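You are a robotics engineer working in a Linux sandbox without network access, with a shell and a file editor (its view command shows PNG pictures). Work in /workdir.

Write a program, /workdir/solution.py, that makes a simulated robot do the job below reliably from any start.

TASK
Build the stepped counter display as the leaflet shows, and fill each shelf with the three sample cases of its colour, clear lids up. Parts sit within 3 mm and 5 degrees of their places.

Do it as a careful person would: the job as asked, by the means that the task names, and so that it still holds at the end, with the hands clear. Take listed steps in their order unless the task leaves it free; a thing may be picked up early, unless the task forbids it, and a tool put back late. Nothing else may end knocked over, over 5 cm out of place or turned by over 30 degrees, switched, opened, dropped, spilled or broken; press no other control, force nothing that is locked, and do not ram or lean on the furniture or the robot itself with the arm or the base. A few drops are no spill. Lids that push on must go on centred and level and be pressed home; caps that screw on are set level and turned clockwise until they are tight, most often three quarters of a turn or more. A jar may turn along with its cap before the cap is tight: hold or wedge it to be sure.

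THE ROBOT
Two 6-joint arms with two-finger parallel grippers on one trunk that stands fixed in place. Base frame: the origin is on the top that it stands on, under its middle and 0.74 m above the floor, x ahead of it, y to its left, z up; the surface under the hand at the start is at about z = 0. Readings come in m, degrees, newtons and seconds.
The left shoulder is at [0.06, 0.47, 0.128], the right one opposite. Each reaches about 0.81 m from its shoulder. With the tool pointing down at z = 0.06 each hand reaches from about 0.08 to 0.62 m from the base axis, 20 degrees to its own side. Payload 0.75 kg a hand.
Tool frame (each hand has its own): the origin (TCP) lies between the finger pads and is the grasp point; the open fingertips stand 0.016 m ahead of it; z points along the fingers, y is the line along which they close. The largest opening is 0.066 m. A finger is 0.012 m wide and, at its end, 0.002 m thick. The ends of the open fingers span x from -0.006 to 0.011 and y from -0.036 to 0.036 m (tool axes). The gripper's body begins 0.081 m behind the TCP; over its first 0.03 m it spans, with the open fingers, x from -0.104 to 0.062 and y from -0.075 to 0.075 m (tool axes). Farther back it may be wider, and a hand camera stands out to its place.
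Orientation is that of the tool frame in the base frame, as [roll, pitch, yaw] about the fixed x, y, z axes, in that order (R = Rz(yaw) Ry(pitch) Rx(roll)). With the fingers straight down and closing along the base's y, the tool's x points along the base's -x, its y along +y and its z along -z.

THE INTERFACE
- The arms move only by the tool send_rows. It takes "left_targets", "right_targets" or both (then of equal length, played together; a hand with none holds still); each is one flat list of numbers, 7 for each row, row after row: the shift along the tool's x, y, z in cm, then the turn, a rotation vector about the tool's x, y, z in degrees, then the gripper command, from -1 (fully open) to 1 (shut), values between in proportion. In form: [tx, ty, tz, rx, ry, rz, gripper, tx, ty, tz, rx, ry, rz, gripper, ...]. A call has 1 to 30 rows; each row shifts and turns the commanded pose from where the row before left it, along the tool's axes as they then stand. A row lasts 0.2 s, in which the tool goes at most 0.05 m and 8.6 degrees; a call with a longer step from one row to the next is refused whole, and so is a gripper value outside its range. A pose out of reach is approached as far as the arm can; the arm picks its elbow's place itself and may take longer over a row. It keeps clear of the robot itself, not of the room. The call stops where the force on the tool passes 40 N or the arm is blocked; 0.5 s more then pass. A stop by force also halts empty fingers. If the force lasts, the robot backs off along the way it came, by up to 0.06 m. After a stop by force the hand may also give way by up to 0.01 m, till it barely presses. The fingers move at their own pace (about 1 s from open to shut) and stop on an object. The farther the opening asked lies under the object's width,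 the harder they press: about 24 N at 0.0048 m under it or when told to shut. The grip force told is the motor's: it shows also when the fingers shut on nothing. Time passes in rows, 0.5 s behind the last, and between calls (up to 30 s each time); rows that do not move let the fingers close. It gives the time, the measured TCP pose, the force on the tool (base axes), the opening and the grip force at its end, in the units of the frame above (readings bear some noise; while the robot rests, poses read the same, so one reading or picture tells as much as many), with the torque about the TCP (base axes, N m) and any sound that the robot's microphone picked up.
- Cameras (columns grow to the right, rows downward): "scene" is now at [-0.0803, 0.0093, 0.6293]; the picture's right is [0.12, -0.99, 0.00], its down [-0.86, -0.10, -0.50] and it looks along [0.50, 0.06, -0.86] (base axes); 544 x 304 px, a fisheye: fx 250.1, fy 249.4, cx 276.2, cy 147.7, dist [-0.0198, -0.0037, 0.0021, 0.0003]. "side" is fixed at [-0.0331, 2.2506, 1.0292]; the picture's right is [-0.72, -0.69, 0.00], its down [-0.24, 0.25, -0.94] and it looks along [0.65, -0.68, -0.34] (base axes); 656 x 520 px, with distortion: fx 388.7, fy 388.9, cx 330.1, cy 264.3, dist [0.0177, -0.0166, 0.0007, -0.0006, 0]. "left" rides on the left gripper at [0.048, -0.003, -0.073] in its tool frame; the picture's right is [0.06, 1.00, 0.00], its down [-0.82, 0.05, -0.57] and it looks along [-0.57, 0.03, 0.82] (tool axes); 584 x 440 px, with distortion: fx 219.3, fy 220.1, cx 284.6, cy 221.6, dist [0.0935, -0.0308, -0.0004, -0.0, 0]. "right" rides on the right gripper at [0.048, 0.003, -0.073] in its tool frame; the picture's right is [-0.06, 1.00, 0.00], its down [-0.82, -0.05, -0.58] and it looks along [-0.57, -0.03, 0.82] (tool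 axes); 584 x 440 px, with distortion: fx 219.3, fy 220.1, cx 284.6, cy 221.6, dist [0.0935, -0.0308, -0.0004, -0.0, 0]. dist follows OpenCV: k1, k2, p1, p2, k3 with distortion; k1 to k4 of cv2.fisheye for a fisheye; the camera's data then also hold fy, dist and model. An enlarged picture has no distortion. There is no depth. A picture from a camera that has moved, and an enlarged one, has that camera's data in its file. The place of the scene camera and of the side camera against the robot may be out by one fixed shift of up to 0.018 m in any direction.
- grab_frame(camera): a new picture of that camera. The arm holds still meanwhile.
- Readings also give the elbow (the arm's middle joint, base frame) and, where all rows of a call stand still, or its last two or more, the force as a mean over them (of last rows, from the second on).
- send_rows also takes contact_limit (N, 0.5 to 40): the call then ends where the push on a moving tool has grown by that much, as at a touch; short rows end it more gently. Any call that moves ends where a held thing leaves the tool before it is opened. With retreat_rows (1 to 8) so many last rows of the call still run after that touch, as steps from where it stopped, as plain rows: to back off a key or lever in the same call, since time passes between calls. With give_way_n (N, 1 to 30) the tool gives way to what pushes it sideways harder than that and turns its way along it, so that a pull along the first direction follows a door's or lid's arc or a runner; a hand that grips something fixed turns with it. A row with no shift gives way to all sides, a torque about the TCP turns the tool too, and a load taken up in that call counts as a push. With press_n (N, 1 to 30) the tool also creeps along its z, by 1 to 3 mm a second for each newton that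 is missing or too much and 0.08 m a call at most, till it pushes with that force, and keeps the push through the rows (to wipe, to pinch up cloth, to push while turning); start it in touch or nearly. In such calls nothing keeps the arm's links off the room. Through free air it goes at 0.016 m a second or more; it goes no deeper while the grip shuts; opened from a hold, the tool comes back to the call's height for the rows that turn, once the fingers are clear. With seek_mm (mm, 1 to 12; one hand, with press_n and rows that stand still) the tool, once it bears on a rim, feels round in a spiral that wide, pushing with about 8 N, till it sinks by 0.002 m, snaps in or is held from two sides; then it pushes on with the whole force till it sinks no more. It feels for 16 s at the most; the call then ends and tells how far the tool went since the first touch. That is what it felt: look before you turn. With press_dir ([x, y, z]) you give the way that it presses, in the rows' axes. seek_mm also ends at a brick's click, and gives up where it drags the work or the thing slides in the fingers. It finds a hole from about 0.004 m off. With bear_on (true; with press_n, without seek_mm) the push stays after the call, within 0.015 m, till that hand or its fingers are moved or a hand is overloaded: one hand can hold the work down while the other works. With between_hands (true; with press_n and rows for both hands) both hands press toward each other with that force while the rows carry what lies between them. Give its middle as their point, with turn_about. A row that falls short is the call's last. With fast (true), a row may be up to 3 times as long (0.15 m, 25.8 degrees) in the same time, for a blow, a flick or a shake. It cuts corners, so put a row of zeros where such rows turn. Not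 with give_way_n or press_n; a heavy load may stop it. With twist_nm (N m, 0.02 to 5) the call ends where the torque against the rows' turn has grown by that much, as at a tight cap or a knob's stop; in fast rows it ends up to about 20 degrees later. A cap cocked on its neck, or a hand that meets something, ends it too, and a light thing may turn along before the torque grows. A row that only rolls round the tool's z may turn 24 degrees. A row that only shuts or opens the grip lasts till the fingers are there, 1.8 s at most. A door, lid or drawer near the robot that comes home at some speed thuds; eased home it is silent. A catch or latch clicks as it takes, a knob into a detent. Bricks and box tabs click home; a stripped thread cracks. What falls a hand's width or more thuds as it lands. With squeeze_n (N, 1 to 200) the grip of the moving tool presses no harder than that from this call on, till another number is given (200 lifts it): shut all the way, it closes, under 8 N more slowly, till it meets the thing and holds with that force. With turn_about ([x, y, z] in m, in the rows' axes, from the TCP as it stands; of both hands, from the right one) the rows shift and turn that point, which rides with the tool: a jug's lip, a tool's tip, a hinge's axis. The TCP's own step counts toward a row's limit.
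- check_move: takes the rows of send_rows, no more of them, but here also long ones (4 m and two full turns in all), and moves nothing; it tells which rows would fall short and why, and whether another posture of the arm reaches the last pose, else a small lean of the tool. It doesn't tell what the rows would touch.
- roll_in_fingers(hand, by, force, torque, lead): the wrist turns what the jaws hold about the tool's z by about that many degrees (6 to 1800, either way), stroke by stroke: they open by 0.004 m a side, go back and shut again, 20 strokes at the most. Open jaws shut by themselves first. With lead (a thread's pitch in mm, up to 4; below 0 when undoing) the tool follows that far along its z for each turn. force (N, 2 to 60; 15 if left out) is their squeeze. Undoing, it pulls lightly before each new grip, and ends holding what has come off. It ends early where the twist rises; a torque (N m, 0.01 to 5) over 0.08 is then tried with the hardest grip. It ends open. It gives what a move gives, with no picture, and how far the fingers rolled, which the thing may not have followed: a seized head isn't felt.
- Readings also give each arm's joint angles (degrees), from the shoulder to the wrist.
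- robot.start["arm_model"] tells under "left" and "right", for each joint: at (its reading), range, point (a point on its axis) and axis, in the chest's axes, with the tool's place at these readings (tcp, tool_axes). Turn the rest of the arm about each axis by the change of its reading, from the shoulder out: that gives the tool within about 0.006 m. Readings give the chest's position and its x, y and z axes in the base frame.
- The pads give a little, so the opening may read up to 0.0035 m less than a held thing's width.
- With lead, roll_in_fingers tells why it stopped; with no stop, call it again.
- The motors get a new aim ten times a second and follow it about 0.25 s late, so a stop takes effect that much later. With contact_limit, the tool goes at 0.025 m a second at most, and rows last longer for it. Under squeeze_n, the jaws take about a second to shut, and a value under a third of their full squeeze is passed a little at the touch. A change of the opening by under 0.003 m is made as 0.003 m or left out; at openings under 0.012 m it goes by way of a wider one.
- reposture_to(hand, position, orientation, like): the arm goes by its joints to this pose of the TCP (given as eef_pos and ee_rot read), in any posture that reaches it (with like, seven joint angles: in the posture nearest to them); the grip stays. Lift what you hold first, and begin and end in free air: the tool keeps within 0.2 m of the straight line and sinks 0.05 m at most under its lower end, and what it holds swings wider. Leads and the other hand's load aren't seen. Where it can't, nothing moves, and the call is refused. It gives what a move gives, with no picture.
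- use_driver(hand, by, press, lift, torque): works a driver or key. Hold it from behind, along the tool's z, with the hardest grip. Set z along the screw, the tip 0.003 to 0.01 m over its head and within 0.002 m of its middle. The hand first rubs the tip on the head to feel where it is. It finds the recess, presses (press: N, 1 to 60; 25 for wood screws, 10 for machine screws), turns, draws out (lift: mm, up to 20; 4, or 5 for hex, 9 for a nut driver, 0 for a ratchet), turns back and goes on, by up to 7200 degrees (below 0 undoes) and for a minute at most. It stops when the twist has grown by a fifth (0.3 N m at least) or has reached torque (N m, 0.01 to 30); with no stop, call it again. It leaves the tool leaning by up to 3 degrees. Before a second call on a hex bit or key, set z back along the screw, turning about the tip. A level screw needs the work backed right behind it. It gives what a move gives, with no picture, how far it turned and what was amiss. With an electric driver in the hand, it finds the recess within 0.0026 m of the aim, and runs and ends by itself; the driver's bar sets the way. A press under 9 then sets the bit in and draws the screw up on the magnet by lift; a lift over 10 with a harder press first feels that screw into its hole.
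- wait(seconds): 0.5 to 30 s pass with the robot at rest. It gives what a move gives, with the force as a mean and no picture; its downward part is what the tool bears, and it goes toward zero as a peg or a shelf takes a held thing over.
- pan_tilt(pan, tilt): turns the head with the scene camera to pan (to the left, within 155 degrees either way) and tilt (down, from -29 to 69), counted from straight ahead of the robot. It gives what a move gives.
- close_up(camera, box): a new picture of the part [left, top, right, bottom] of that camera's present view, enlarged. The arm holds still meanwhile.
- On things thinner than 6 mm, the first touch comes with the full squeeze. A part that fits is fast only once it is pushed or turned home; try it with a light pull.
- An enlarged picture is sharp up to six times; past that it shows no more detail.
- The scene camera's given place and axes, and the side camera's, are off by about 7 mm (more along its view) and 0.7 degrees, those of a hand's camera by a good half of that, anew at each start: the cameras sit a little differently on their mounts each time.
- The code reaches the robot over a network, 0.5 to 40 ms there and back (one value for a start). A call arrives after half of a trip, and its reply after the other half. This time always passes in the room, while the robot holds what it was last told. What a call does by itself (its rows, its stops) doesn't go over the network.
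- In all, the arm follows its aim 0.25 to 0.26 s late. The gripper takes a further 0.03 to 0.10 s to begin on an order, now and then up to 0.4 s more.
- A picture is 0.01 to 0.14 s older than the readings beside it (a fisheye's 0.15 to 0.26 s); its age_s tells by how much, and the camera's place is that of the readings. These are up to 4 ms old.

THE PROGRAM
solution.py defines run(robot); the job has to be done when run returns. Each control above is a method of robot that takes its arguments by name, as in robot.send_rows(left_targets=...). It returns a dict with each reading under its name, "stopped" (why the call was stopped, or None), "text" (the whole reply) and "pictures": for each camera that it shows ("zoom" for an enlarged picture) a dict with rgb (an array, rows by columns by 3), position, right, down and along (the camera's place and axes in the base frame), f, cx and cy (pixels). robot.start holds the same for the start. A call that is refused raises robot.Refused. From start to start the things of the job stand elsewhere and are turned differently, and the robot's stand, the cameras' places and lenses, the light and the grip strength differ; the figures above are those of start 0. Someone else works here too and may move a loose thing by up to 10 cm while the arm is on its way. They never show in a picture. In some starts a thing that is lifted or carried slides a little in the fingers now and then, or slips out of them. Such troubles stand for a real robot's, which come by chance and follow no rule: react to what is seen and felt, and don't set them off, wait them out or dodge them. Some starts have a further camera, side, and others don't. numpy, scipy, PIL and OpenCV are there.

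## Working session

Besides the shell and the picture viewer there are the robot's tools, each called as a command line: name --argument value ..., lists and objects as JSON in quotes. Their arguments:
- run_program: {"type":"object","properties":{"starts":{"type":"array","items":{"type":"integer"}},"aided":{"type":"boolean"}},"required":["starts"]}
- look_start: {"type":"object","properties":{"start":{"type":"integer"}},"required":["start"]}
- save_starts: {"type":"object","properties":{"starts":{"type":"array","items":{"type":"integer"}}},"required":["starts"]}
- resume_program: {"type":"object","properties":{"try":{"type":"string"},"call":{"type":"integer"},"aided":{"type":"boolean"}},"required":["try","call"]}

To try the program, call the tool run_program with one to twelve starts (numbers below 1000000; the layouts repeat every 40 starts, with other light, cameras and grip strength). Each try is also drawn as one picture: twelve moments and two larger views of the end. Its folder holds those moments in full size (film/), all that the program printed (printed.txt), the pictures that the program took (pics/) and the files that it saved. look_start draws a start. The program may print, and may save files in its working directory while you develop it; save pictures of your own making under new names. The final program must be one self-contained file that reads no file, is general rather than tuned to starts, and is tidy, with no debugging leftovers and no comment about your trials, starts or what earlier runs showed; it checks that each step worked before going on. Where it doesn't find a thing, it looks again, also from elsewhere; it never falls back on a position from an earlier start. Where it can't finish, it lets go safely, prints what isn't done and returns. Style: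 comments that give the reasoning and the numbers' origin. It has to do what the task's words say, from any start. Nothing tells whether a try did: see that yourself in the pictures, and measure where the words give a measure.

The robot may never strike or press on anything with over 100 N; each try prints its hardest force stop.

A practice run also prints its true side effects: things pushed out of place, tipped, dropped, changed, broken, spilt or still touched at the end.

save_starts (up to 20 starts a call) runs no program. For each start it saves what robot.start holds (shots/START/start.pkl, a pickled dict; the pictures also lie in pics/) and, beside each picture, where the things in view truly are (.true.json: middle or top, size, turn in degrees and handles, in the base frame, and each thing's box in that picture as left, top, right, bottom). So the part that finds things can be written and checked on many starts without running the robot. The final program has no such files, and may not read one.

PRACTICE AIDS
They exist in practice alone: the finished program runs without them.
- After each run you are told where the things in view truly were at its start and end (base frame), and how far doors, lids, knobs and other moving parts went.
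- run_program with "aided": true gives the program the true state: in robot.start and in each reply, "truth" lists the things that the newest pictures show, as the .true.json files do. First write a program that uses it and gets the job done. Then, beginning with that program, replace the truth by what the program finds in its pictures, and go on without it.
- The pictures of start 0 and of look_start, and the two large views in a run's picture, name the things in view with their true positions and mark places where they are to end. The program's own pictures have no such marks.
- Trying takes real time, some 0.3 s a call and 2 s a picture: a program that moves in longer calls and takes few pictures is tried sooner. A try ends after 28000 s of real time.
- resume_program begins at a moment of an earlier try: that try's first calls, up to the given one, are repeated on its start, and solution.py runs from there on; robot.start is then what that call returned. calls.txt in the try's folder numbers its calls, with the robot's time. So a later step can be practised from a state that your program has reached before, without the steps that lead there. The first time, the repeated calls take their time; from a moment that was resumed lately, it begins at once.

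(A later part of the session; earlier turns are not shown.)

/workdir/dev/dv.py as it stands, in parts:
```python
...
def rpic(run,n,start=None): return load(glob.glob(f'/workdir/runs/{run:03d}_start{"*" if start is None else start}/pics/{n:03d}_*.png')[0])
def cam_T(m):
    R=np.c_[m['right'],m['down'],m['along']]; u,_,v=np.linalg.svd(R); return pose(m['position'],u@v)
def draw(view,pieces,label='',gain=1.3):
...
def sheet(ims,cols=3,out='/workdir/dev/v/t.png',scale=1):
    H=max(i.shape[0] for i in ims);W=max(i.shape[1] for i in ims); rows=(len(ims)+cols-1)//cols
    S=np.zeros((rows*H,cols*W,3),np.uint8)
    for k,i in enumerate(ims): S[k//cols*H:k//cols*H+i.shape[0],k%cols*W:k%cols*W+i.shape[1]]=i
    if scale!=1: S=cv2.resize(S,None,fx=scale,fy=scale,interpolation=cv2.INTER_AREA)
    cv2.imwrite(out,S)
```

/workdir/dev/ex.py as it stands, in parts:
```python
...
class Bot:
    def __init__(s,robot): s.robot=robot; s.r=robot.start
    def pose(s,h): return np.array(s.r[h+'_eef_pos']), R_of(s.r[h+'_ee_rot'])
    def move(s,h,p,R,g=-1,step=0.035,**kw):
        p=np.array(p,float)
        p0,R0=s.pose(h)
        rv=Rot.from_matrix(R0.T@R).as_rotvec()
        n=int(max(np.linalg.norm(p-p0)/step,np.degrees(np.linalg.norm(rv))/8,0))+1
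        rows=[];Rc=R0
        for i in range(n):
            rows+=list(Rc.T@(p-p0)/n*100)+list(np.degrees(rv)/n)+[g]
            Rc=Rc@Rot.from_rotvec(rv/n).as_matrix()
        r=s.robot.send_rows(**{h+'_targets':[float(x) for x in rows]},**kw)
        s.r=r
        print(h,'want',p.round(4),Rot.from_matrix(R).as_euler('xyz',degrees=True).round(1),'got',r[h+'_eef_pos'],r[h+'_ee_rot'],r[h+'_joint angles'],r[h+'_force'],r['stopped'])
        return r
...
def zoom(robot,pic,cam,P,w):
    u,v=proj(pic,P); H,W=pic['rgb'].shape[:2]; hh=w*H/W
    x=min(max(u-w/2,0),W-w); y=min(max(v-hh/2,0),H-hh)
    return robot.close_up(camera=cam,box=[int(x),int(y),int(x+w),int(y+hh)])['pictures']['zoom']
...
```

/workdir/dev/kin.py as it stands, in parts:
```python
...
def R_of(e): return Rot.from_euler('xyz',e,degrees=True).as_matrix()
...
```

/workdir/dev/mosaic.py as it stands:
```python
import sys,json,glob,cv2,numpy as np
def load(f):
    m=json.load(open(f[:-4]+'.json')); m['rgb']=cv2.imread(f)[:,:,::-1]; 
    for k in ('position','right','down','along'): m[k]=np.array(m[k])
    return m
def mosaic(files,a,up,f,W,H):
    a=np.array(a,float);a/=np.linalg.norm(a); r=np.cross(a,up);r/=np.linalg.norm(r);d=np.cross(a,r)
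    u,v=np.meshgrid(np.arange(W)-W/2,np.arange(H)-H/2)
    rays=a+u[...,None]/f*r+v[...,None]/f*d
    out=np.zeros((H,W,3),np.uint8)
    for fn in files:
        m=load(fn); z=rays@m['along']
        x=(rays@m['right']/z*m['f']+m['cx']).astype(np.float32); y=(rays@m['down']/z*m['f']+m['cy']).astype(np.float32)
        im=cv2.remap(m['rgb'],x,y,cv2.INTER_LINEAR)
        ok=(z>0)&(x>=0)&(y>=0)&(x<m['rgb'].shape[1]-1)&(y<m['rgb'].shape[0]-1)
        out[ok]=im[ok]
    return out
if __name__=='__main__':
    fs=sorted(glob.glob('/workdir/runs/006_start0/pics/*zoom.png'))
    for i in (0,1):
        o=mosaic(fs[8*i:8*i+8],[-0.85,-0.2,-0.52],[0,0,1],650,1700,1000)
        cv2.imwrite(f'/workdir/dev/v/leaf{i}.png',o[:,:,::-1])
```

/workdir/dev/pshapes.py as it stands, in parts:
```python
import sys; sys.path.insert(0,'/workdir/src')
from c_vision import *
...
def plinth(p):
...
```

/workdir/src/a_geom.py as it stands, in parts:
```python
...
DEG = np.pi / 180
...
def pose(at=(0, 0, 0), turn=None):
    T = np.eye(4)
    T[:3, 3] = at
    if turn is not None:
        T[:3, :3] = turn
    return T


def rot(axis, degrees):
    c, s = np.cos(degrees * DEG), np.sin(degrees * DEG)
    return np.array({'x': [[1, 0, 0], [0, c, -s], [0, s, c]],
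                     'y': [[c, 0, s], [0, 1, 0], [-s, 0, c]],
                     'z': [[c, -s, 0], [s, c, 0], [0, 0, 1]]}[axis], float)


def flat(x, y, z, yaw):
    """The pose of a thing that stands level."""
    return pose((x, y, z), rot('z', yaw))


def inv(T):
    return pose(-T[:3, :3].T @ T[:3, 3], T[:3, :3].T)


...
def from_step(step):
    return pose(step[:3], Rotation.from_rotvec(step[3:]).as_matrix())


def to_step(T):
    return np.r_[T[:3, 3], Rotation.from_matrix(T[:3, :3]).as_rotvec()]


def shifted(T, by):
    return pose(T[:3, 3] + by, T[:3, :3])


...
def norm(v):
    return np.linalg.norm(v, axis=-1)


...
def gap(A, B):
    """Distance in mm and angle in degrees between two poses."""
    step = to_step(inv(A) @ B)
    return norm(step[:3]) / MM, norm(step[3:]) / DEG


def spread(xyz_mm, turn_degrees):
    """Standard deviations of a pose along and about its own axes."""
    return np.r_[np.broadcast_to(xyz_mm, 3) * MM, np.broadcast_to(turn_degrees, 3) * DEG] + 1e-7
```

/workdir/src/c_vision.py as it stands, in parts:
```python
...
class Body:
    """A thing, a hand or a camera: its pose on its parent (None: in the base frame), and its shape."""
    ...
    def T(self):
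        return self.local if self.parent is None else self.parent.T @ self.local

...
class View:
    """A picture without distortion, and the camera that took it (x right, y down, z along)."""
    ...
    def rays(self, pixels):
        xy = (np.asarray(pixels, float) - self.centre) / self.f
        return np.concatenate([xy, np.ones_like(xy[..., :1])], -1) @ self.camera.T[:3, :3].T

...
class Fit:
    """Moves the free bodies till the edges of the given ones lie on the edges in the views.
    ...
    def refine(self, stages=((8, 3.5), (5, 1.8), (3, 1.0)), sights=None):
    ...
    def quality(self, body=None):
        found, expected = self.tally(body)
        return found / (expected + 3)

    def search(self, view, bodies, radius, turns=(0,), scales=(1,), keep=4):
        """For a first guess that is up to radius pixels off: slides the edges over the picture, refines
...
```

View /workdir/dev/v/t.png

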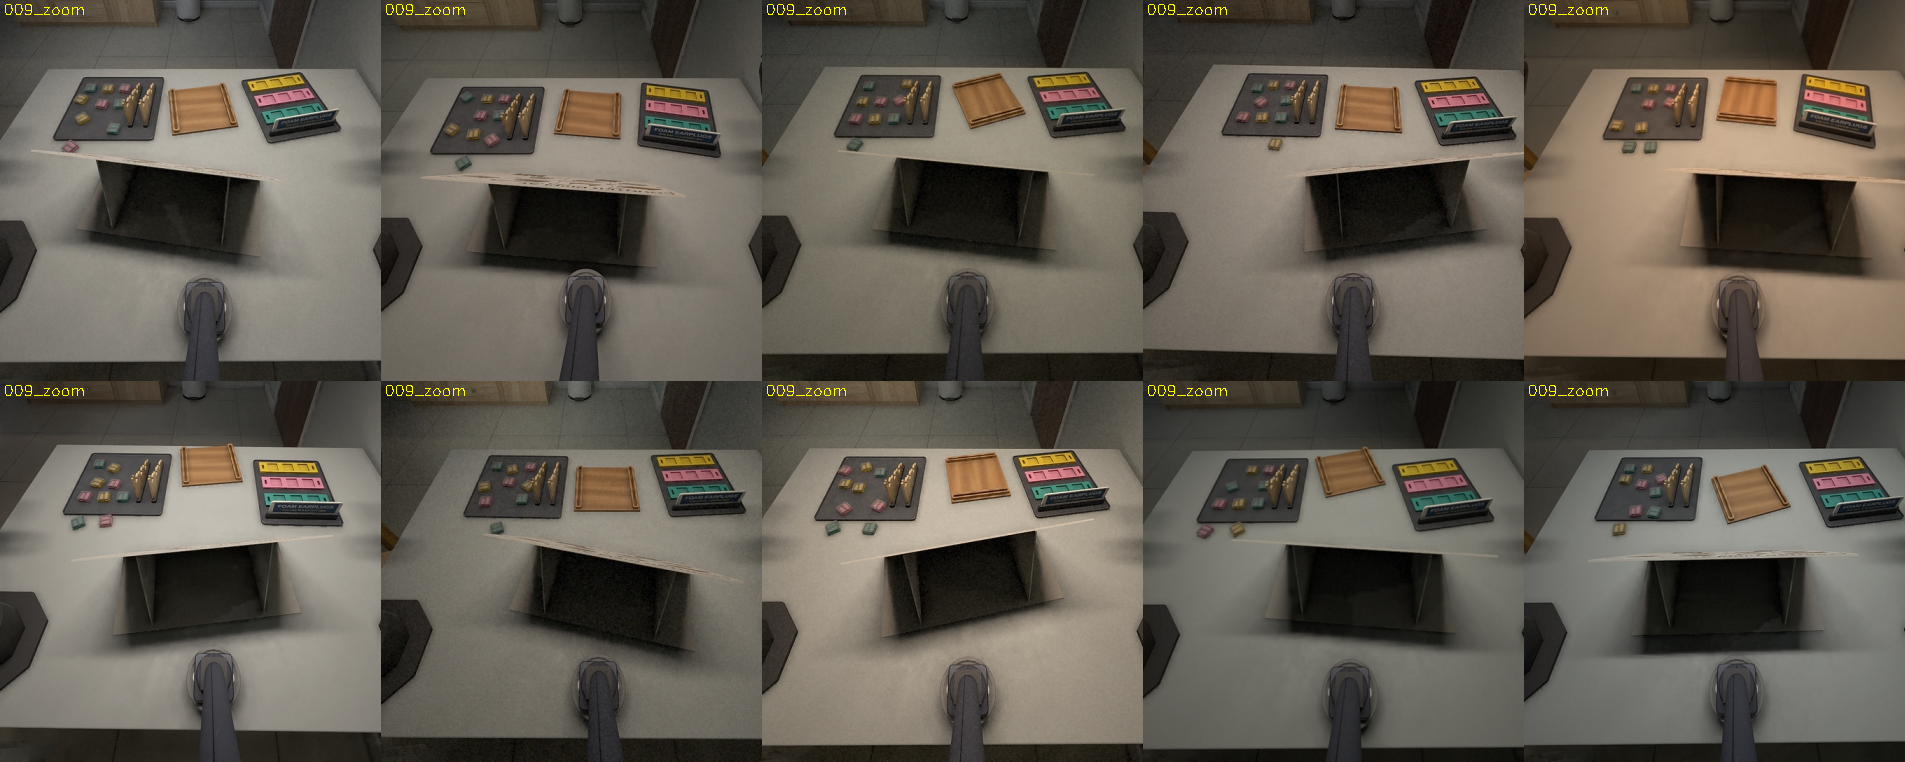

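```bash
cd /workdir/dev; python3 - <<'E'
from dv import *
m=rpic(9,9,0); cam=Body('c',local=cam_T(m)); v=View(m,cam)
def on(px,z):
    r=v.rays(px); o=cam.T[:3,3]; return o+r*(z-o[2])/r[2]
np.set_printoptions(precision=3)
a,b=on([110,326],0.002),on([371,366],0.002); print(a,b,norm(a-b))
for z in (0,0.1,0.2,0.22,0.25,0.28):
    c,d=on([45,215],z),on([402,258],z); print(z,c,d,norm(c-d))
print('supports',on([161,323],0),on([318,349],0))
im=cv2.resize(m['rgb'][190:400,20:430,::-1],None,fx=3,fy=3,interpolation=cv2.INTER_CUBIC); im=(255*(im/255.)**0.55).astype(np.uint8)
s=cv2.imread('/workdir/runs/009_start0/pics/000_side.png')[270:400,460:656]; s=cv2.resize(s,None,fx=4,fy=4,interpolation=cv2.INTER_CUBIC); s=(255*(s/255.)**0.7).astype(np.uint8)
sheet([im,s],2,scale=0.75)
E
ls /workdir/runs/00[3-6]_*/pics | head -80 | tr '\n' ' '
```

```text
[0.141 0.311 0.002] [ 0.084 -0.112  0.002] 0.4270324268386859
0 [0.356 0.522 0.   ] [ 0.262 -0.196  0.   ] 0.7233884436183152
0.1 [0.292 0.441 0.1  ] [ 0.212 -0.166  0.1  ] 0.6122176362388293
0.2 [0.228 0.361 0.2  ] [ 0.163 -0.136  0.2  ] 0.5010468288593432
0.22 [0.215 0.345 0.22 ] [ 0.153 -0.129  0.22 ] 0.4788126673834461
0.25 [0.196 0.321 0.25 ] [ 0.138 -0.12   0.25 ] 0.44546142516960024
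0.28 [0.177 0.297 0.28 ] [ 0.123 -0.111  0.28 ] 0.4121101829557544
supports [0.147 0.228 0.   ] [ 0.108 -0.032  0.   ]
/workdir/runs/003_start0/pics: 000_left.json 000_left.png 000_right.json 000_right.png 000_scene.json 000_scene.png 000_side.json 000_side.png 006_right.json 006_right.png 007_zoom.json 007_zoom.png 008_zoom.json 008_zoom.png 009_zoom.json 009_zoom.png 010_zoom.json 010_zoom.png 011_zoom.json 011_zoom.png  /workdir/runs/005_start0/pics: 000_left.json 000_left.png 000_right.json 000_right.png 000_scene.json 000_scene.png 000_side.json 000_side.png 005_left.json 005_left.png 006_zoom.json 006_zoom.png 007_zoom.json 007_zoom.png 008_zoom.json 008_zoom.png 009_zoom.json 009_zoom.png 010_zoom.json 010_zoom.png 011_zoom.json 011_zoom.png 012_zoom.json 012_zoom.png 013_zoom.json 013_zoom.png 014_zoom.json 014_zoom.png 015_zoom.json 015_zoom.png  /workdir/runs/006_start0/pics: 000_left.json 000_left.png 000_right.json 000_right.png 000_scene.json 000_scene.png 000_side.json 000_side.png 005_left.json 005_left.png 006_zoom.json 006_zoom.png 007_zoom.json 007_zoom.png 008_zoom.json 008_zoom.png 009_zoom.json 009_zoom.png 010_zoom.json 010_zoom.png 011_zoom.json 011_zoom.png 012_zoom.json 012_zoom.png 013_zoom.json 
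```

View /workdir/dev/v/t.png

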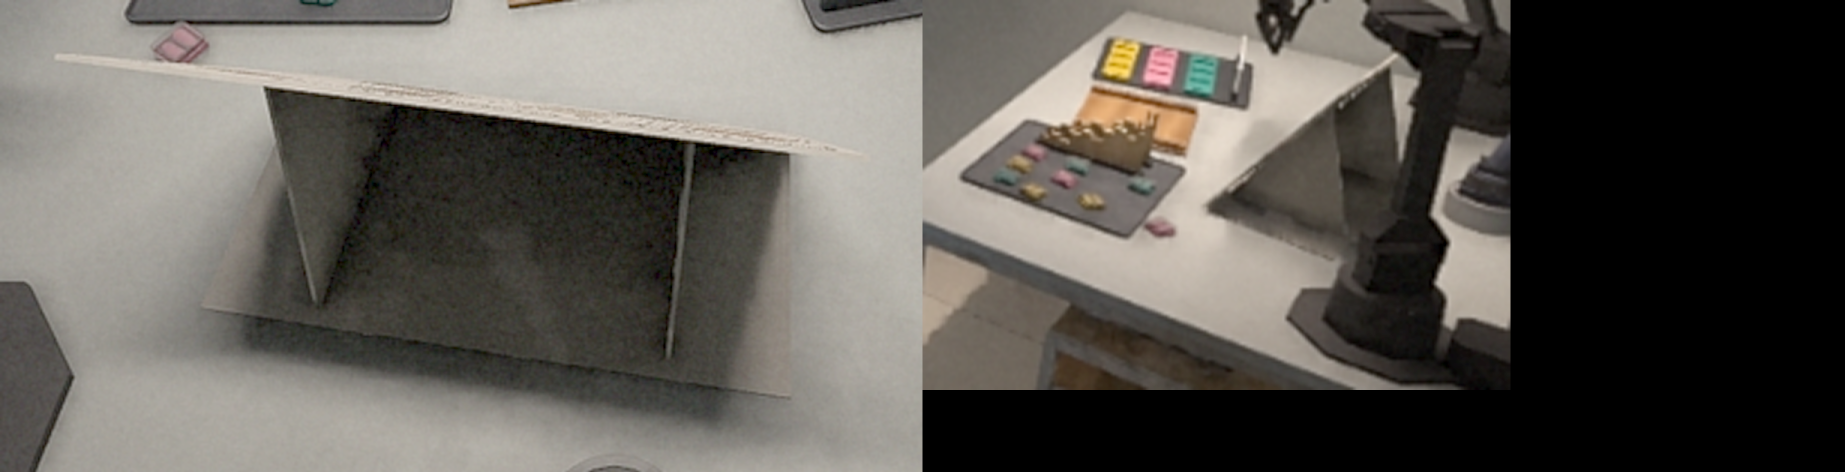

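```bash
cd /workdir
cat > dev/ex2.py <<'E'
import sys; sys.path.insert(0,'/workdir/src')
from a_geom import *
import kin, json
class A:
    def __init__(s,robot,h): s.robot=robot; s.h=h; s.take(robot.start); s.cmd=s.T.copy(); s.g=-1; s.log=[]
    def take(s,r):
        s.r=r; s.T=pose(r[s.h+'_eef_pos'],kin.R_of(r[s.h+'_ee_rot'])); s.q=np.delete(np.array(r[s.h+'_joint angles']),2)
    def ik(s,T): return kin.ik(s.h,T[:3,3],T[:3,:3])
    def fk(s,q): p,R=kin.fk(s.h,q)[:2]; return pose(p,R)
    def note(s,tag):
        s.log.append(dict(tag=tag,cmd=s.cmd.tolist(),T=s.T.tolist(),q=s.q.tolist(),F=s.r[s.h+'_force'],t=s.r['time'],stop=s.r['stopped']))
    def post(s,T,tag=''):
        s.take(s.robot.reposture_to(hand=s.h,position=[float(x) for x in T[:3,3]],orientation=[float(x) for x in Rotation.from_matrix(T[:3,:3]).as_euler('xyz',degrees=True)])); s.cmd=T.copy(); s.note(tag)
    def path(s,Ts,tag='',**kw):
        rows=[]
        for T in Ts:
            d=to_step(inv(s.cmd)@T); rows.append(np.r_[d[:3]*100,d[3:]/DEG,s.g]); s.cmd=T
        for i in range(0,len(rows),30):
            s.take(s.robot.send_rows(**{s.h+'_targets':[float(x) for x in np.ravel(rows[i:i+30])]},**kw))
        s.note(tag); return s.r
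    def line(s,T,tag='',step=0.035,**kw):
        d=to_step(inv(s.cmd)@T); n=int(max(norm(d[:3])/step,norm(d[3:])/DEG/8))+1
        return s.path([s.cmd@from_step(d*(i+1)/n) for i in range(n)],tag,**kw)
    def joint(s,T,tag='',**kw):
        a,b=s.ik(s.cmd),s.ik(T); n=1
        while True:
            Ts=[s.fk(a+(b-a)*i/n) for i in range(n+1)]; g=np.array([gap(x,y) for x,y in zip(Ts,Ts[1:])]).max(0)
            if g[0]<35 and g[1]<8: return s.path(Ts[1:],tag,**kw)
            n+=1
    def save(s): json.dump(s.log,open(f'log_{s.h}.json','w'))
def tool(azim,tilt,flip=False):
    R=rot('z',azim)@rot('y',-tilt)@kin.D
    return R@rot('z',180) if flip else R
E
cat > solution.py <<'E'
import sys; sys.path.insert(0,'/workdir/dev')
from ex2 import *
def run(robot):
    L,R=A(robot,'left'),A(robot,'right')
    R.post(pose((0.36,-0.30,0.30),tool(0,0)),'post')
    L.post(pose((0.45,0.25,0.25),tool(-30,10)),'post')
    L.joint(pose((0.50,0.07,0.12),tool(-42,15)),'j')
    def pic():
        robot.close_up(camera='left',box=[130,20,450,262]); L.note('pic')
    L.take(robot.wait(seconds=1)); L.note('wait'); pic()
    for ax in range(3):
        for sgn,n in ((1,6),(-1,12),(1,6)):
            for i in range(n):
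                L.line(shifted(L.cmd,np.eye(3)[ax]*sgn*0.0015),f'{"xyz"[ax]}{sgn}')
                if i%2: pic()
    for sgn,n in ((1,6),(-1,12),(1,6)):
        for i in range(n):
            L.line(L.cmd@pose(turn=rot('z',0.6*sgn)),f'r{sgn}')
            if i%2: pic()
    L.joint(pose((0.35,0.5,0.27),tool(0,0)),'j')
    R.g=1
    R.joint(pose((0.25,-0.03,0.32),tool(180,25,True)),'j')
    r=R.line(pose((0.25,-0.03,0.04),tool(180,25,True)),'touch',contact_limit=12)
    print(r['text'])
    robot.grab_frame(camera='scene'); robot.grab_frame(camera='side')
    R.line(shifted(R.cmd,[0,0,0.1]),'up')
    L.save();R.save()
E
```

```text
(no output)
```

run_program --starts '[0]'

```text
start 0: the program crashed; ended at 80 s after 150 calls; force stops 0; side effects: none; picture: runs/011_start0/film.png
truly, at the start (base frame, m): display plinth middle [0.52, 0.017, 0.011], turned 100.0 degrees; stepped cheek middle [0.53, 0.187, 0.055], turned 90.0 degrees; stepped cheek middle [0.53, 0.235, 0.055], turned 90.0 degrees; display shelf middle [0.562, -0.266, 0.009], turned 102.0 degrees; sample case middle [0.53, 0.345, 0.013], turned 83.0 degrees; sample case middle [0.605, 0.285, 0.013], turned 83.0 degrees; sample case middle [0.364, 0.391, 0.009], turned 147.0 degrees; display shelf middle [0.49, -0.282, 0.009], turned 102.0 degrees; sample case middle [0.605, 0.405, 0.013], turned 93.0 degrees; sample case middle [0.427, 0.28, 0.013], turned -6.0 degrees; sample case middle [0.53, 0.285, 0.013], turned 98.0 degrees; display shelf middle [0.635, -0.251, 0.009], turned 102.0 degrees; sample case middle [0.469, 0.39, 0.013], turned 44.0 degrees; sample case middle [0.552, 0.422, 0.013], turned 163.0 degrees; sample case middle [0.605, 0.345, 0.013], turned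 88.0 degrees; header sign middle [0.429, -0.294, 0.042], turned 102.0 degrees
truly, at the end (base frame, m): display plinth middle [0.52, 0.017, 0.011], turned 100.0 degrees; stepped cheek middle [0.53, 0.187, 0.055], turned 90.0 degrees; stepped cheek middle [0.53, 0.235, 0.055], turned 90.0 degrees; display shelf middle [0.562, -0.266, 0.009], turned 102.0 degrees; sample case middle [0.53, 0.345, 0.013], turned 83.0 degrees; sample case middle [0.605, 0.285, 0.013], turned 83.0 degrees; sample case middle [0.364, 0.391, 0.009], turned 147.0 degrees; display shelf middle [0.49, -0.282, 0.009], turned 102.0 degrees; sample case middle [0.605, 0.405, 0.013], turned 93.0 degrees; sample case middle [0.427, 0.28, 0.013], turned -6.0 degrees; sample case middle [0.53, 0.285, 0.013], turned 98.0 degrees; display shelf middle [0.635, -0.251, 0.009], turned 102.0 degrees; sample case middle [0.469, 0.39, 0.013], turned 44.0 degrees; sample case middle [0.552, 0.422, 0.013], turned 163.0 degrees; sample case middle [0.605, 0.345, 0.013], turned 88.0 degrees; header sign middle [0.429, -0.294, 0.042], turned 102.0 degrees
Traceback (most recent call last):
  File "solution.py", line 22, in run
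    R.joint(pose((0.25,-0.03,0.32),tool(180,25,True)),'j')
    ~~~~~~~^^^^^^^^^^^^^^^^^^^^^^^^^^^^^^^^^^^^^^^^^^^^^^^
  File "/workdir/dev/ex2.py", line 27, in joint
    Ts=[s.fk(a+(b-a)*i/n) for i in range(n+1)]; g=np.array([gap(x,y) for x,y in zip(Ts,Ts[1:])]).max(0)
                ~^~
TypeError: unsupported operand type(s) for -: 'NoneType' and 'float'
```

```bash
cd /workdir; sed -i "s/tool(180,25,True)/tool(0,0)/g; s/(0.25,-0.03,0.32)/(0.26,-0.03,0.30)/; s/(0.25,-0.03,0.04)/(0.26,-0.03,0.04)/; s/    R.g=1/    R.g=1; L.save()/" solution.py; cd dev; python3 -c "
from ex2 import *
for z in (0.3,0.04): print(kin.ik('right',np.array([0.26,-0.03,z]),tool(0,0)))"; head -12 ../runs/011_start0/calls.txt | cut -c1-250
```

```text
None
[6.55560452e+01 3.11013080e+01 8.12976078e+01 3.14047350e-15
 6.76010843e+01 6.55560452e+01]
1 1.5 s reposture_to
2 2.8 s reposture_to
3 4.8 s send_rows
4 6.3 s wait
5 6.3 s close_up
6 7.0 s send_rows
7 7.7 s send_rows
8 7.7 s close_up
9 8.4 s send_rows
10 9.2 s send_rows
11 9.2 s close_up
12 9.9 s send_rows
```

run_program --starts '[0]'

```text
start 0: the program crashed; ended at 80 s after 150 calls; force stops 0; side effects: none; picture: runs/012_start0/film.png
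truly, at the start (base frame, m): display plinth middle [0.52, 0.017, 0.011], turned 100.0 degrees; stepped cheek middle [0.53, 0.187, 0.055], turned 90.0 degrees; stepped cheek middle [0.53, 0.235, 0.055], turned 90.0 degrees; display shelf middle [0.562, -0.266, 0.009], turned 102.0 degrees; sample case middle [0.53, 0.345, 0.013], turned 83.0 degrees; sample case middle [0.605, 0.285, 0.013], turned 83.0 degrees; sample case middle [0.364, 0.391, 0.009], turned 147.0 degrees; display shelf middle [0.49, -0.282, 0.009], turned 102.0 degrees; sample case middle [0.605, 0.405, 0.013], turned 93.0 degrees; sample case middle [0.427, 0.28, 0.013], turned -6.0 degrees; sample case middle [0.53, 0.285, 0.013], turned 98.0 degrees; display shelf middle [0.635, -0.251, 0.009], turned 102.0 degrees; sample case middle [0.469, 0.39, 0.013], turned 44.0 degrees; sample case middle [0.552, 0.422, 0.013], turned 163.0 degrees; sample case middle [0.605, 0.345, 0.013], turned 88.0 degrees; header sign middle [0.429, -0.294, 0.042], turned 102.0 degrees
truly, at the end (base frame, m): display plinth middle [0.52, 0.017, 0.011], turned 100.0 degrees; stepped cheek middle [0.53, 0.187, 0.055], turned 90.0 degrees; stepped cheek middle [0.53, 0.235, 0.055], turned 90.0 degrees; display shelf middle [0.562, -0.266, 0.009], turned 102.0 degrees; sample case middle [0.53, 0.345, 0.013], turned 83.0 degrees; sample case middle [0.605, 0.285, 0.013], turned 83.0 degrees; sample case middle [0.364, 0.391, 0.009], turned 147.0 degrees; display shelf middle [0.49, -0.282, 0.009], turned 102.0 degrees; sample case middle [0.605, 0.405, 0.013], turned 93.0 degrees; sample case middle [0.427, 0.28, 0.013], turned -6.0 degrees; sample case middle [0.53, 0.285, 0.013], turned 98.0 degrees; display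 shelf middle [0.635, -0.251, 0.009], turned 102.0 degrees; sample case middle [0.469, 0.39, 0.013], turned 44.0 degrees; sample case middle [0.552, 0.422, 0.013], turned 163.0 degrees; sample case middle [0.605, 0.345, 0.013], turned 88.0 degrees; header sign middle [0.429, -0.294, 0.042], turned 102.0 degrees
Traceback (most recent call last):
  File "solution.py", line 22, in run
    R.joint(pose((0.26,-0.03,0.30),tool(0,0)),'j')
    ~~~~~~~^^^^^^^^^^^^^^^^^^^^^^^^^^^^^^^^^^^^^^^
  File "/workdir/dev/ex2.py", line 27, in joint
    Ts=[s.fk(a+(b-a)*i/n) for i in range(n+1)]; g=np.array([gap(x,y) for x,y in zip(Ts,Ts[1:])]).max(0)
                ~^~
TypeError: unsupported operand type(s) for -: 'NoneType' and 'float'
```

```bash
cd /workdir; cat runs/012_start0/printed.txt
```

```text
Traceback (most recent call last):
  File "solution.py", line 22, in run
    R.joint(pose((0.26,-0.03,0.30),tool(0,0)),'j')
    ~~~~~~~^^^^^^^^^^^^^^^^^^^^^^^^^^^^^^^^^^^^^^^
  File "/workdir/dev/ex2.py", line 27, in joint
    Ts=[s.fk(a+(b-a)*i/n) for i in range(n+1)]; g=np.array([gap(x,y) for x,y in zip(Ts,Ts[1:])]).max(0)
                ~^~
TypeError: unsupported operand type(s) for -: 'NoneType' and 'float'
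```

```bash
cd /workdir/dev; cat > t4.py <<'E'
from ex2 import *
import matplotlib; matplotlib.use('Agg'); import matplotlib.pyplot as plt
np.set_printoptions(precision=2,suppress=True,linewidth=170)
log=json.load(open('../runs/012_start0/log_left.json'))
log=[l for l in log if l['tag']!='pic']
Q=lambda T:kin.ik('left',np.array(T)[:3,3],np.array(T)[:3,:3])
qc=np.array([Q(l['cmd']) for l in log]); qm=np.array([Q(l['T']) for l in log]); qr=np.array([l['q'] for l in log])
for i in (0,1,2,3,len(log)-1): print(log[i]['tag'],qc[i],qm[i]-qc[i],qr[i]-qc[i],(np.array(log[i]['T'])-log[i]['cmd'])[:3,3]*1000,log[i]['F'])
fig,ax=plt.subplots(3,3,figsize=(16,9)); ax=ax.ravel()
for j in range(6): ax[j].plot(qc[1:-1,j]-qc[1,j],'.-'); ax[j].plot(qm[1:-1,j]-qc[1,j],'.-'); ax[j].grid(); ax[j].set_title(f'q{j}')
P=lambda k:np.array([np.array(l[k])[:3,3] for l in log])*1000
for j in range(3): ax[6+j].plot(P('cmd')[1:-1,j]-P('cmd')[1,j],'.-'); ax[6+j].plot(P('T')[1:-1,j]-P('cmd')[1,j],'.-'); ax[6+j].grid()
plt.tight_layout(); plt.savefig('v/t.png',dpi=80)
E
python3 t4.py
```

```text
Traceback (most recent call last):
  File "/workdir/dev/t4.py", line 2, in <module>
    import matplotlib; matplotlib.use('Agg'); import matplotlib.pyplot as plt
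    ^^^^^^^^^^^^^^^^^
ModuleNotFoundError: No module named 'matplotlib'
```

View /workdir/dev/v/t.png

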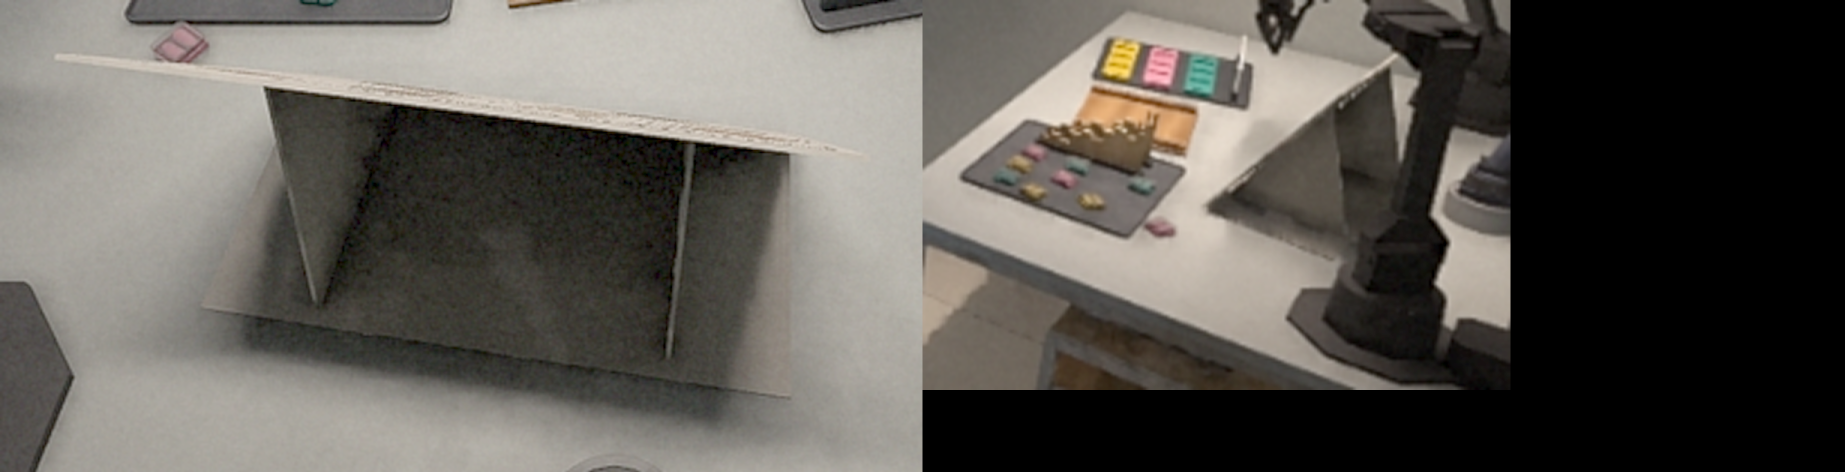

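```bash
cd /workdir/dev; cat > plot.py <<'E'
import cv2,numpy as np
COL=[(200,80,0),(0,0,220),(0,150,0),(0,140,255),(160,0,160),(90,90,90)]
def plots(panels,cols=3,W=430,H=230,out='/workdir/dev/v/t.png'):
    rows=(len(panels)+cols-1)//cols; S=np.full((rows*H,cols*W,3),255,np.uint8)
    for k,(title,series) in enumerate(panels):
        series=[np.c_[np.arange(len(s)),s] if np.ndim(s)==1 else np.array(s) for s in series]
        a=np.concatenate(series); lo,hi=np.nanmin(a,0),np.nanmax(a,0); hi=np.maximum(hi,lo+1e-6); x0,y0=k%cols*W,k//cols*H
        f=lambda p:np.c_[x0+45+(p[:,0]-lo[0])/(hi[0]-lo[0])*(W-55),y0+H-12-(p[:,1]-lo[1])/(hi[1]-lo[1])*(H-30)]
        st=10**np.floor(np.log10((hi[1]-lo[1])/2.5)); st*= 2 if (hi[1]-lo[1])/st>10 else 1
        for y in np.arange(np.ceil(lo[1]/st),hi[1]/st)*st:
            p=f(np.array([[lo[0],y],[hi[0],y]])).astype(int); cv2.line(S,tuple(p[0]),tuple(p[1]),(220,220,220)); cv2.putText(S,f'{y:.3g}',(x0+2,p[0,1]+4),0,0.38,(0,0,0),1,cv2.LINE_AA)
        for s,c in zip(series,COL):
            p=f(s[np.isfinite(s).all(1)]); cv2.polylines(S,[(p*16).astype(np.int32)],False,c,1,cv2.LINE_AA,4)
            for q in p: cv2.circle(S,tuple(q.astype(int)),1,c,-1)
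        cv2.putText(S,title,(x0+60,y0+13),0,0.45,(0,0,0),1,cv2.LINE_AA)
    cv2.imwrite(out,S)
E
cat > t4.py <<'E'
from ex2 import *
from plot import plots
np.set_printoptions(precision=2,suppress=True,linewidth=170)
log=json.load(open('../runs/012_start0/log_left.json'))
log=[l for l in log if l['tag']!='pic']
Q=lambda T:kin.ik('left',np.array(T)[:3,3],np.array(T)[:3,:3])
qc=np.array([Q(l['cmd']) for l in log]); qm=np.array([Q(l['T']) for l in log]); qr=np.array([l['q'] for l in log])
for i in (0,1,2,3,len(log)-1): print(log[i]['tag'],qc[i],qm[i]-qc[i],qr[i]-qc[i],(np.array(log[i]['T'])-log[i]['cmd'])[:3,3]*1000,log[i]['F'])
P=lambda k:np.array([np.array(l[k])[:3,3] for l in log])*1000
plots([(f'q{j}',[qc[1:-1,j]-qc[1,j],qm[1:-1,j]-qc[1,j]]) for j in range(6)]+[('xyz'[j],[P('cmd')[1:-1,j]-P('cmd')[1,j],P('T')[1:-1,j]-P('cmd')[1,j]]) for j in range(3)])
E
python3 t4.py
```

```text
post [29.38 10.89 72.32  0.11 86.78 -0.62] [ 0.14  0.3   0.85 -0.15  0.45  0.24] [ 0.12  0.31  0.78 -0.21  0.52  0.22] [-3.2  1.2 -7.5] [-7.8, 4.4, -4.9]
j [42.3  41.36 48.8  -0.08 74.84  0.31] [-0.03  0.23  1.47  0.12  0.   -0.06] [ 0.    0.24  1.4   0.18  0.06 -0.11] [ -3.9   3.4 -11.3] [-10.4, 9.9, -1.6]
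wait [42.3  41.36 48.8  -0.08 74.84  0.31] [-0.03  0.44  1.08  0.12  0.08 -0.06] [-0.1   0.44  1.1   0.18  0.06 -0.11] [ -3.1   2.7 -11.2] [-11.5, 10.0, -1.2]
x1 [42.19 41.7  48.18 -0.05 75.12  0.2 ] [ 0.06  0.49  0.95  0.09 -0.05  0.03] [ 0.01  0.5   0.92  0.15  0.08 -0.  ] [ -3.    1.5 -10.9] [-12.1, 11.0, -2.8]
j [ -5.91 -12.4   95.51  -0.    96.89  -5.91] [ 0.63  1.4  -0.75 -0.18  0.24  0.6 ] [ 0.61  1.4  -0.71 -0.2   0.21  0.61] [ 5.  -2.1 -3.3] [7.2, 0.4, 2.9]
```

View /workdir/dev/v/t.png

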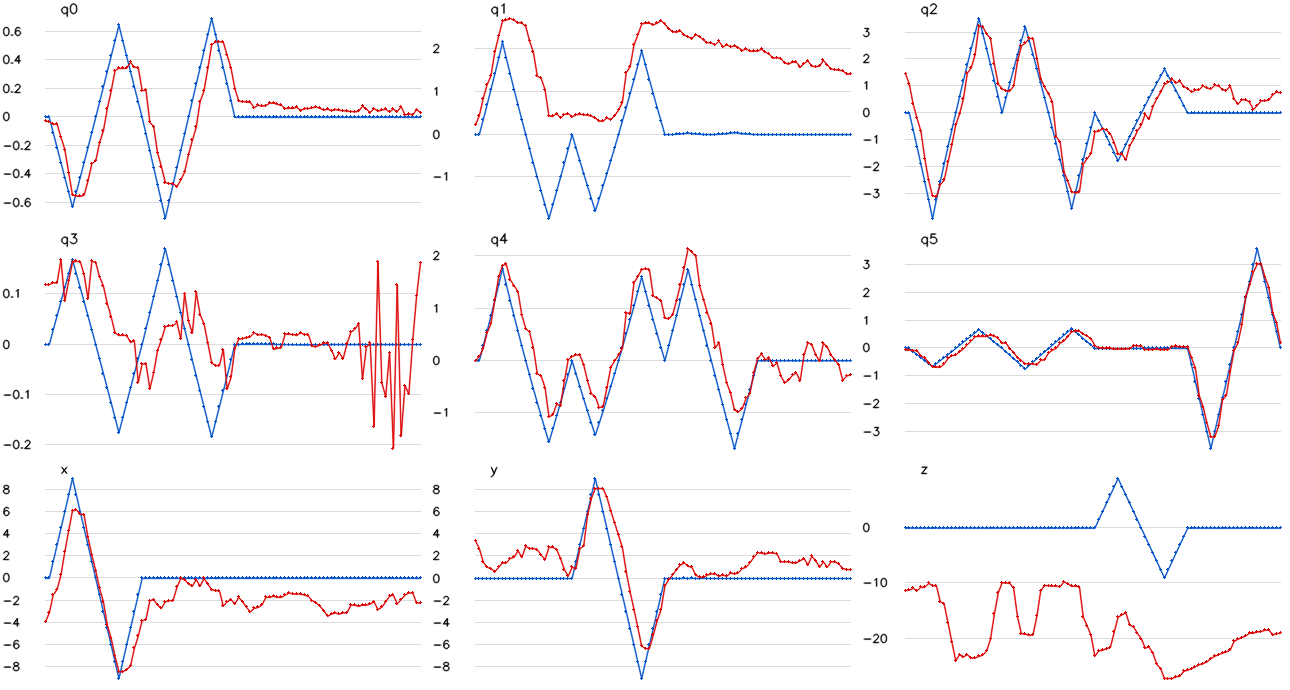

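```bash
cd /workdir/dev; cat > t5.py <<'E'
from ex2 import *
from dv import *
from plot import plots
import pshapes as ps
log=[l for l in json.load(open('../runs/012_start0/log_left.json')) if l['tag']=='pic']
fs=sorted(glob.glob('../runs/012_start0/pics/*zoom.png'))
pl=Body('p',ps.plinth(ps.P0),flat(0.52,0.017,0,10),colour='wood')
E=np.eye(4); out=[]; ims=[]
for i,(l,f) in enumerate(zip(log,fs)):
    m=load(f); T=np.array(l['T']); C=cam_T(m)
    hand=Body('h',local=T@E); cam=Body('c',local=inv(T)@C,parent=hand); v=View(m,cam)
    fit=Fit([(v,[pl])],{hand:spread(10,3)},[pl])
    if i==0: fit.search(v,[pl],60,(-3,0,3),(0.95,1,1.05))
    else: fit.search(v,[pl],12,keep=2)
    fit.refine(); E=inv(T)@hand.T
    out.append((T,hand.T,np.array(l['cmd']),C))
    if i in(0,20): ims.append(draw(v,fit.pieces,f'{fit.quality():.2f}')); print(np.sqrt(np.diag(fit.covariance))*([1000]*3+[57.3]*3), m['age_s'])
import pickle; pickle.dump(out,open('t5.pkl','wb'))
Q=lambda T:kin.ik('left',T[:3,3],T[:3,:3])
qm=np.array([Q(o[0]) for o in out]); qt=np.array([Q(o[1]) for o in out]); print((qt-qm).mean(0))
pm=np.array([o[0][:3,3] for o in out])*1000; pt=np.array([o[1][:3,3] for o in out])*1000; print((pt-pm).mean(0))
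plots([(f'q{j}',[qm[:,j]-qm[0,j],qt[:,j]-qt[0,j],qt[:,j]-qt[0,j]-qm[:,j]+qm[0,j]]) for j in range(6)]+[('xyz'[j],[pm[:,j]-pm[0,j],pt[:,j]-pt[0,j],pt[:,j]-pt[0,j]-pm[:,j]+pm[0,j]]) for j in range(3)])
a=cv2.imread('v/t.png'); cv2.imwrite('v/t.png',np.concatenate([a,cv2.resize(np.concatenate(ims,0),(455,690))],1))
E
python3 t5.py
```

```text
[0.28 0.32 0.13 0.12 0.11 0.04] 0.102
[0.26 0.3  0.12 0.11 0.11 0.04] 0.112
[-1.43  0.59 -0.45  3.33 -0.51 -2.  ]
[ 4.82  0.59 -2.68]
```

View /workdir/dev/v/t.png

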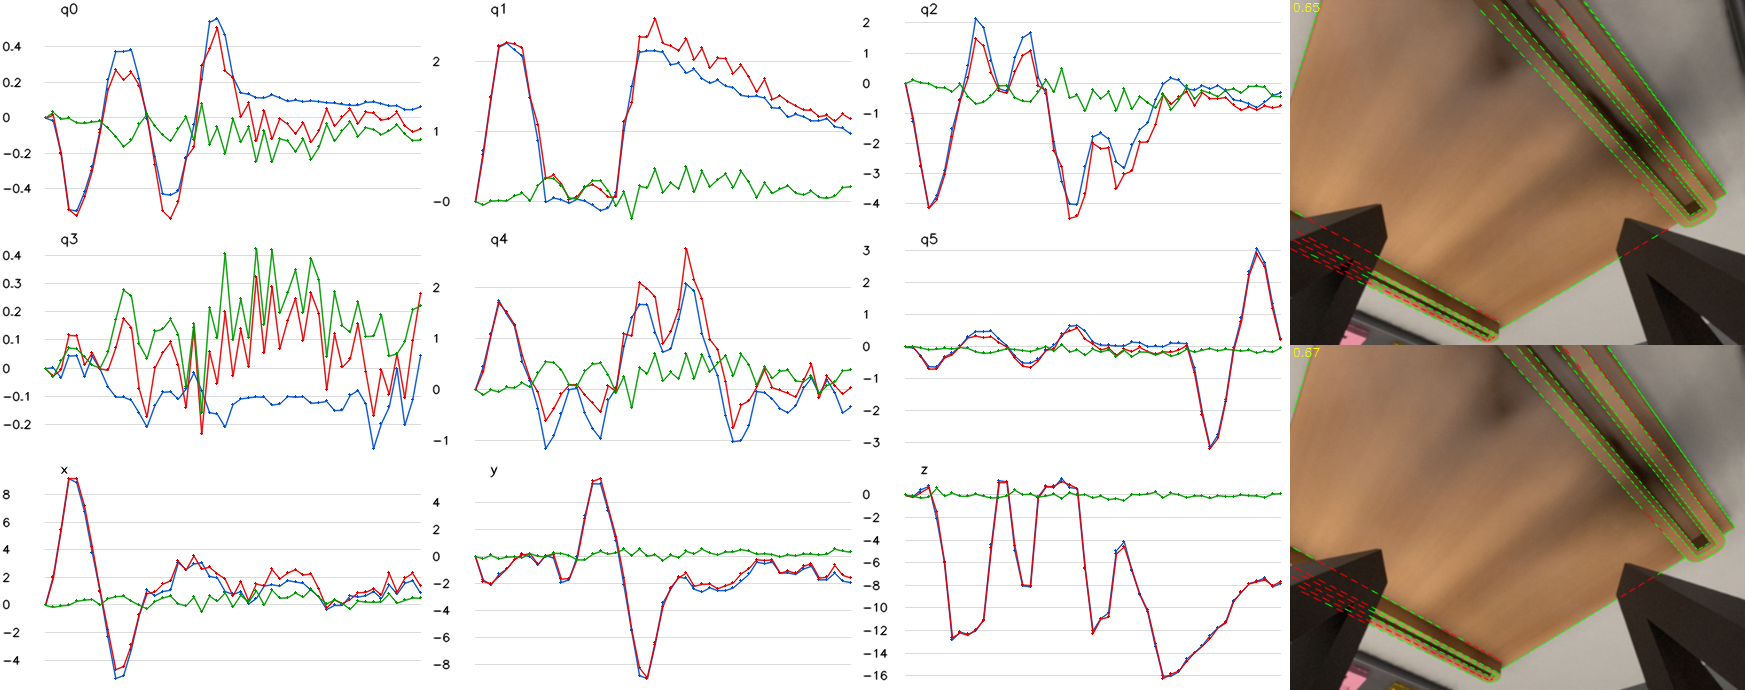

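```bash
cd /workdir
cat > solution.py <<'E'
import sys; sys.path.insert(0,'/workdir/dev')
from ex2 import *
def run(robot):
    L,R=A(robot,'left'),A(robot,'right')
    R.post(pose((0.36,-0.30,0.28),tool(0,0)),'post')
    L.post(pose((0.45,0.25,0.25),tool(-30,10)),'post')
    L.joint(pose((0.50,0.07,0.12),tool(-42,15)),'j')
    for i in range(8): L.take(robot.wait(seconds=0.5)); L.note('wait')
    for i in range(14): L.line(L.cmd,'zero')
    for i in range(6): L.take(robot.wait(seconds=0.5)); L.note('wait')
    for j,d in enumerate([0.8,3,2,1.5,1.5,1.5]):
        for s in (1,-1,-1,1):
            q=L.ik(L.cmd); q[j]+=s*d*(-1 if j==1 else 1); L.path([L.fk(q)],f's{j}')
            for i in range(2): L.take(robot.wait(seconds=0.5)); L.note('wait')
    L.joint(pose((0.35,0.5,0.27),tool(0,0)),'j')
    R.g=1; L.save()
    R.joint(pose((0.26,-0.03,0.24),tool(0,0)),'j')
    for z in np.arange(0.22,0.03,-0.02):
        r=R.line(pose((0.26,-0.03,z),tool(0,0)),'touch',contact_limit=12)
        print(round(z,3),r['right_eef_pos'],r['right_force'],r['stopped'])
        if r['stopped']: break
    print(r['text'])
    robot.grab_frame(camera='scene'); robot.grab_frame(camera='side')
    R.line(shifted(R.cmd,[0,0,0.06]),'up')
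    L.save();R.save()
E
cd dev; python3 -c "
from ex2 import *
print(kin.ik('right',np.array([0.26,-0.03,0.24]),tool(0,0)))"
```

```text
[6.55560452e+01 2.78151055e+01 4.78553066e+01 2.99677033e-15
 1.04329588e+02 6.55560452e+01]
```

resume_program --try "runs/012_start0" --call 1

```text
start 0: the program ran to its end; ended at 105 s after 109 calls; force stops 0; side effects: none; picture: runs/013_start0/film.png
truly, at the start (base frame, m): display plinth middle [0.52, 0.017, 0.011], turned 100.0 degrees; stepped cheek middle [0.53, 0.187, 0.055], turned 90.0 degrees; stepped cheek middle [0.53, 0.235, 0.055], turned 90.0 degrees; display shelf middle [0.562, -0.266, 0.009], turned 102.0 degrees; sample case middle [0.53, 0.345, 0.013], turned 83.0 degrees; sample case middle [0.605, 0.285, 0.013], turned 83.0 degrees; sample case middle [0.364, 0.391, 0.009], turned 147.0 degrees; display shelf middle [0.49, -0.282, 0.009], turned 102.0 degrees; sample case middle [0.605, 0.405, 0.013], turned 93.0 degrees; sample case middle [0.427, 0.28, 0.013], turned -6.0 degrees; sample case middle [0.53, 0.285, 0.013], turned 98.0 degrees; display shelf middle [0.635, -0.251, 0.009], turned 102.0 degrees; sample case middle [0.469, 0.39, 0.013], turned 44.0 degrees; sample case middle [0.552, 0.422, 0.013], turned 163.0 degrees; sample case middle [0.605, 0.345, 0.013], turned 88.0 degrees; header sign middle [0.429, -0.294, 0.042], turned 102.0 degrees
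truly, at the end (base frame, m): display plinth middle [0.52, 0.017, 0.011], turned 100.0 degrees; stepped cheek middle [0.53, 0.187, 0.055], turned 90.0 degrees; stepped cheek middle [0.53, 0.235, 0.055], turned 90.0 degrees; display shelf middle [0.562, -0.266, 0.009], turned 102.0 degrees; sample case middle [0.53, 0.345, 0.013], turned 83.0 degrees; sample case middle [0.605, 0.285, 0.013], turned 83.0 degrees; sample case middle [0.364, 0.391, 0.009], turned 147.0 degrees; display shelf middle [0.49, -0.282, 0.009], turned 102.0 degrees; sample case middle [0.605, 0.405, 0.013], turned 93.0 degrees; sample case middle [0.427, 0.28, 0.013], turned -6.0 degrees; sample case middle [0.53, 0.285, 0.013], turned 98.0 degrees; display shelf middle [0.635, -0.251, 0.009], turned 102.0 degrees; sample case middle [0.469, 0.39, 0.013], turned 44.0 degrees; sample case middle [0.552, 0.422, 0.013], turned 163.0 degrees; sample case middle [0.605, 0.345, 0.013], turned 88.0 degrees; header sign middle [0.429, -0.294, 0.042], turned 102.0 degrees
0.22 [0.2598, -0.0284, 0.2076] [0.9, 1.3, -1.8] stopped in row 1 (right hand): the force on the tool changed by as much as was asked; the commanded pose now lies on the row's line, as far along as the tool got
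time: 104.5
left_eef_pos: [0.3537, 0.5004, 0.264]
left_ee_rot: [179.9, -0.9, 179.9]
left_force: [1.9, 0.6, 0.8]
left_ft_torque: [-0.04, 0.12, 0.0]
left_gripper_width: 0.066
left_finger_force: 0.1
left_joint angles: [-5.7, -11.3, 0.0, 95.6, -0.2, 96.6, -5.9]
left_elbow: [0.0599, 0.4699, 0.4339]
right_eef_pos: [0.2598, -0.0284, 0.2076]
right_ee_rot: [-178.5, -1.0, -179.7]
right_force: [0.9, 1.3, -1.8]
right_ft_torque: [0.07, -0.04, 0.03]
right_gripper_width: 0.0
right_finger_force: 17.8
right_joint angles: [65.5, 28.1, 0.0, 53.8, 0.3, 99.9, 65.3]
right_elbow: [0.1401, -0.294, 0.3649]
right joints allow a turn about the tool's z of: [110.0, -240.0]
chest position: [0.0, 0.0001, 0.1281]
chest axes: [[1.0, 0.0, 0.0], [0.0, 1.0, 0.0], [0.0, 0.0, 1.0]]
head pan, tilt: [6.7, 59.7]
stopped in row 1 (right hand): the force on the tool changed by as much as was asked; the commanded pose now lies on the row's line, as far along as the tool got
```

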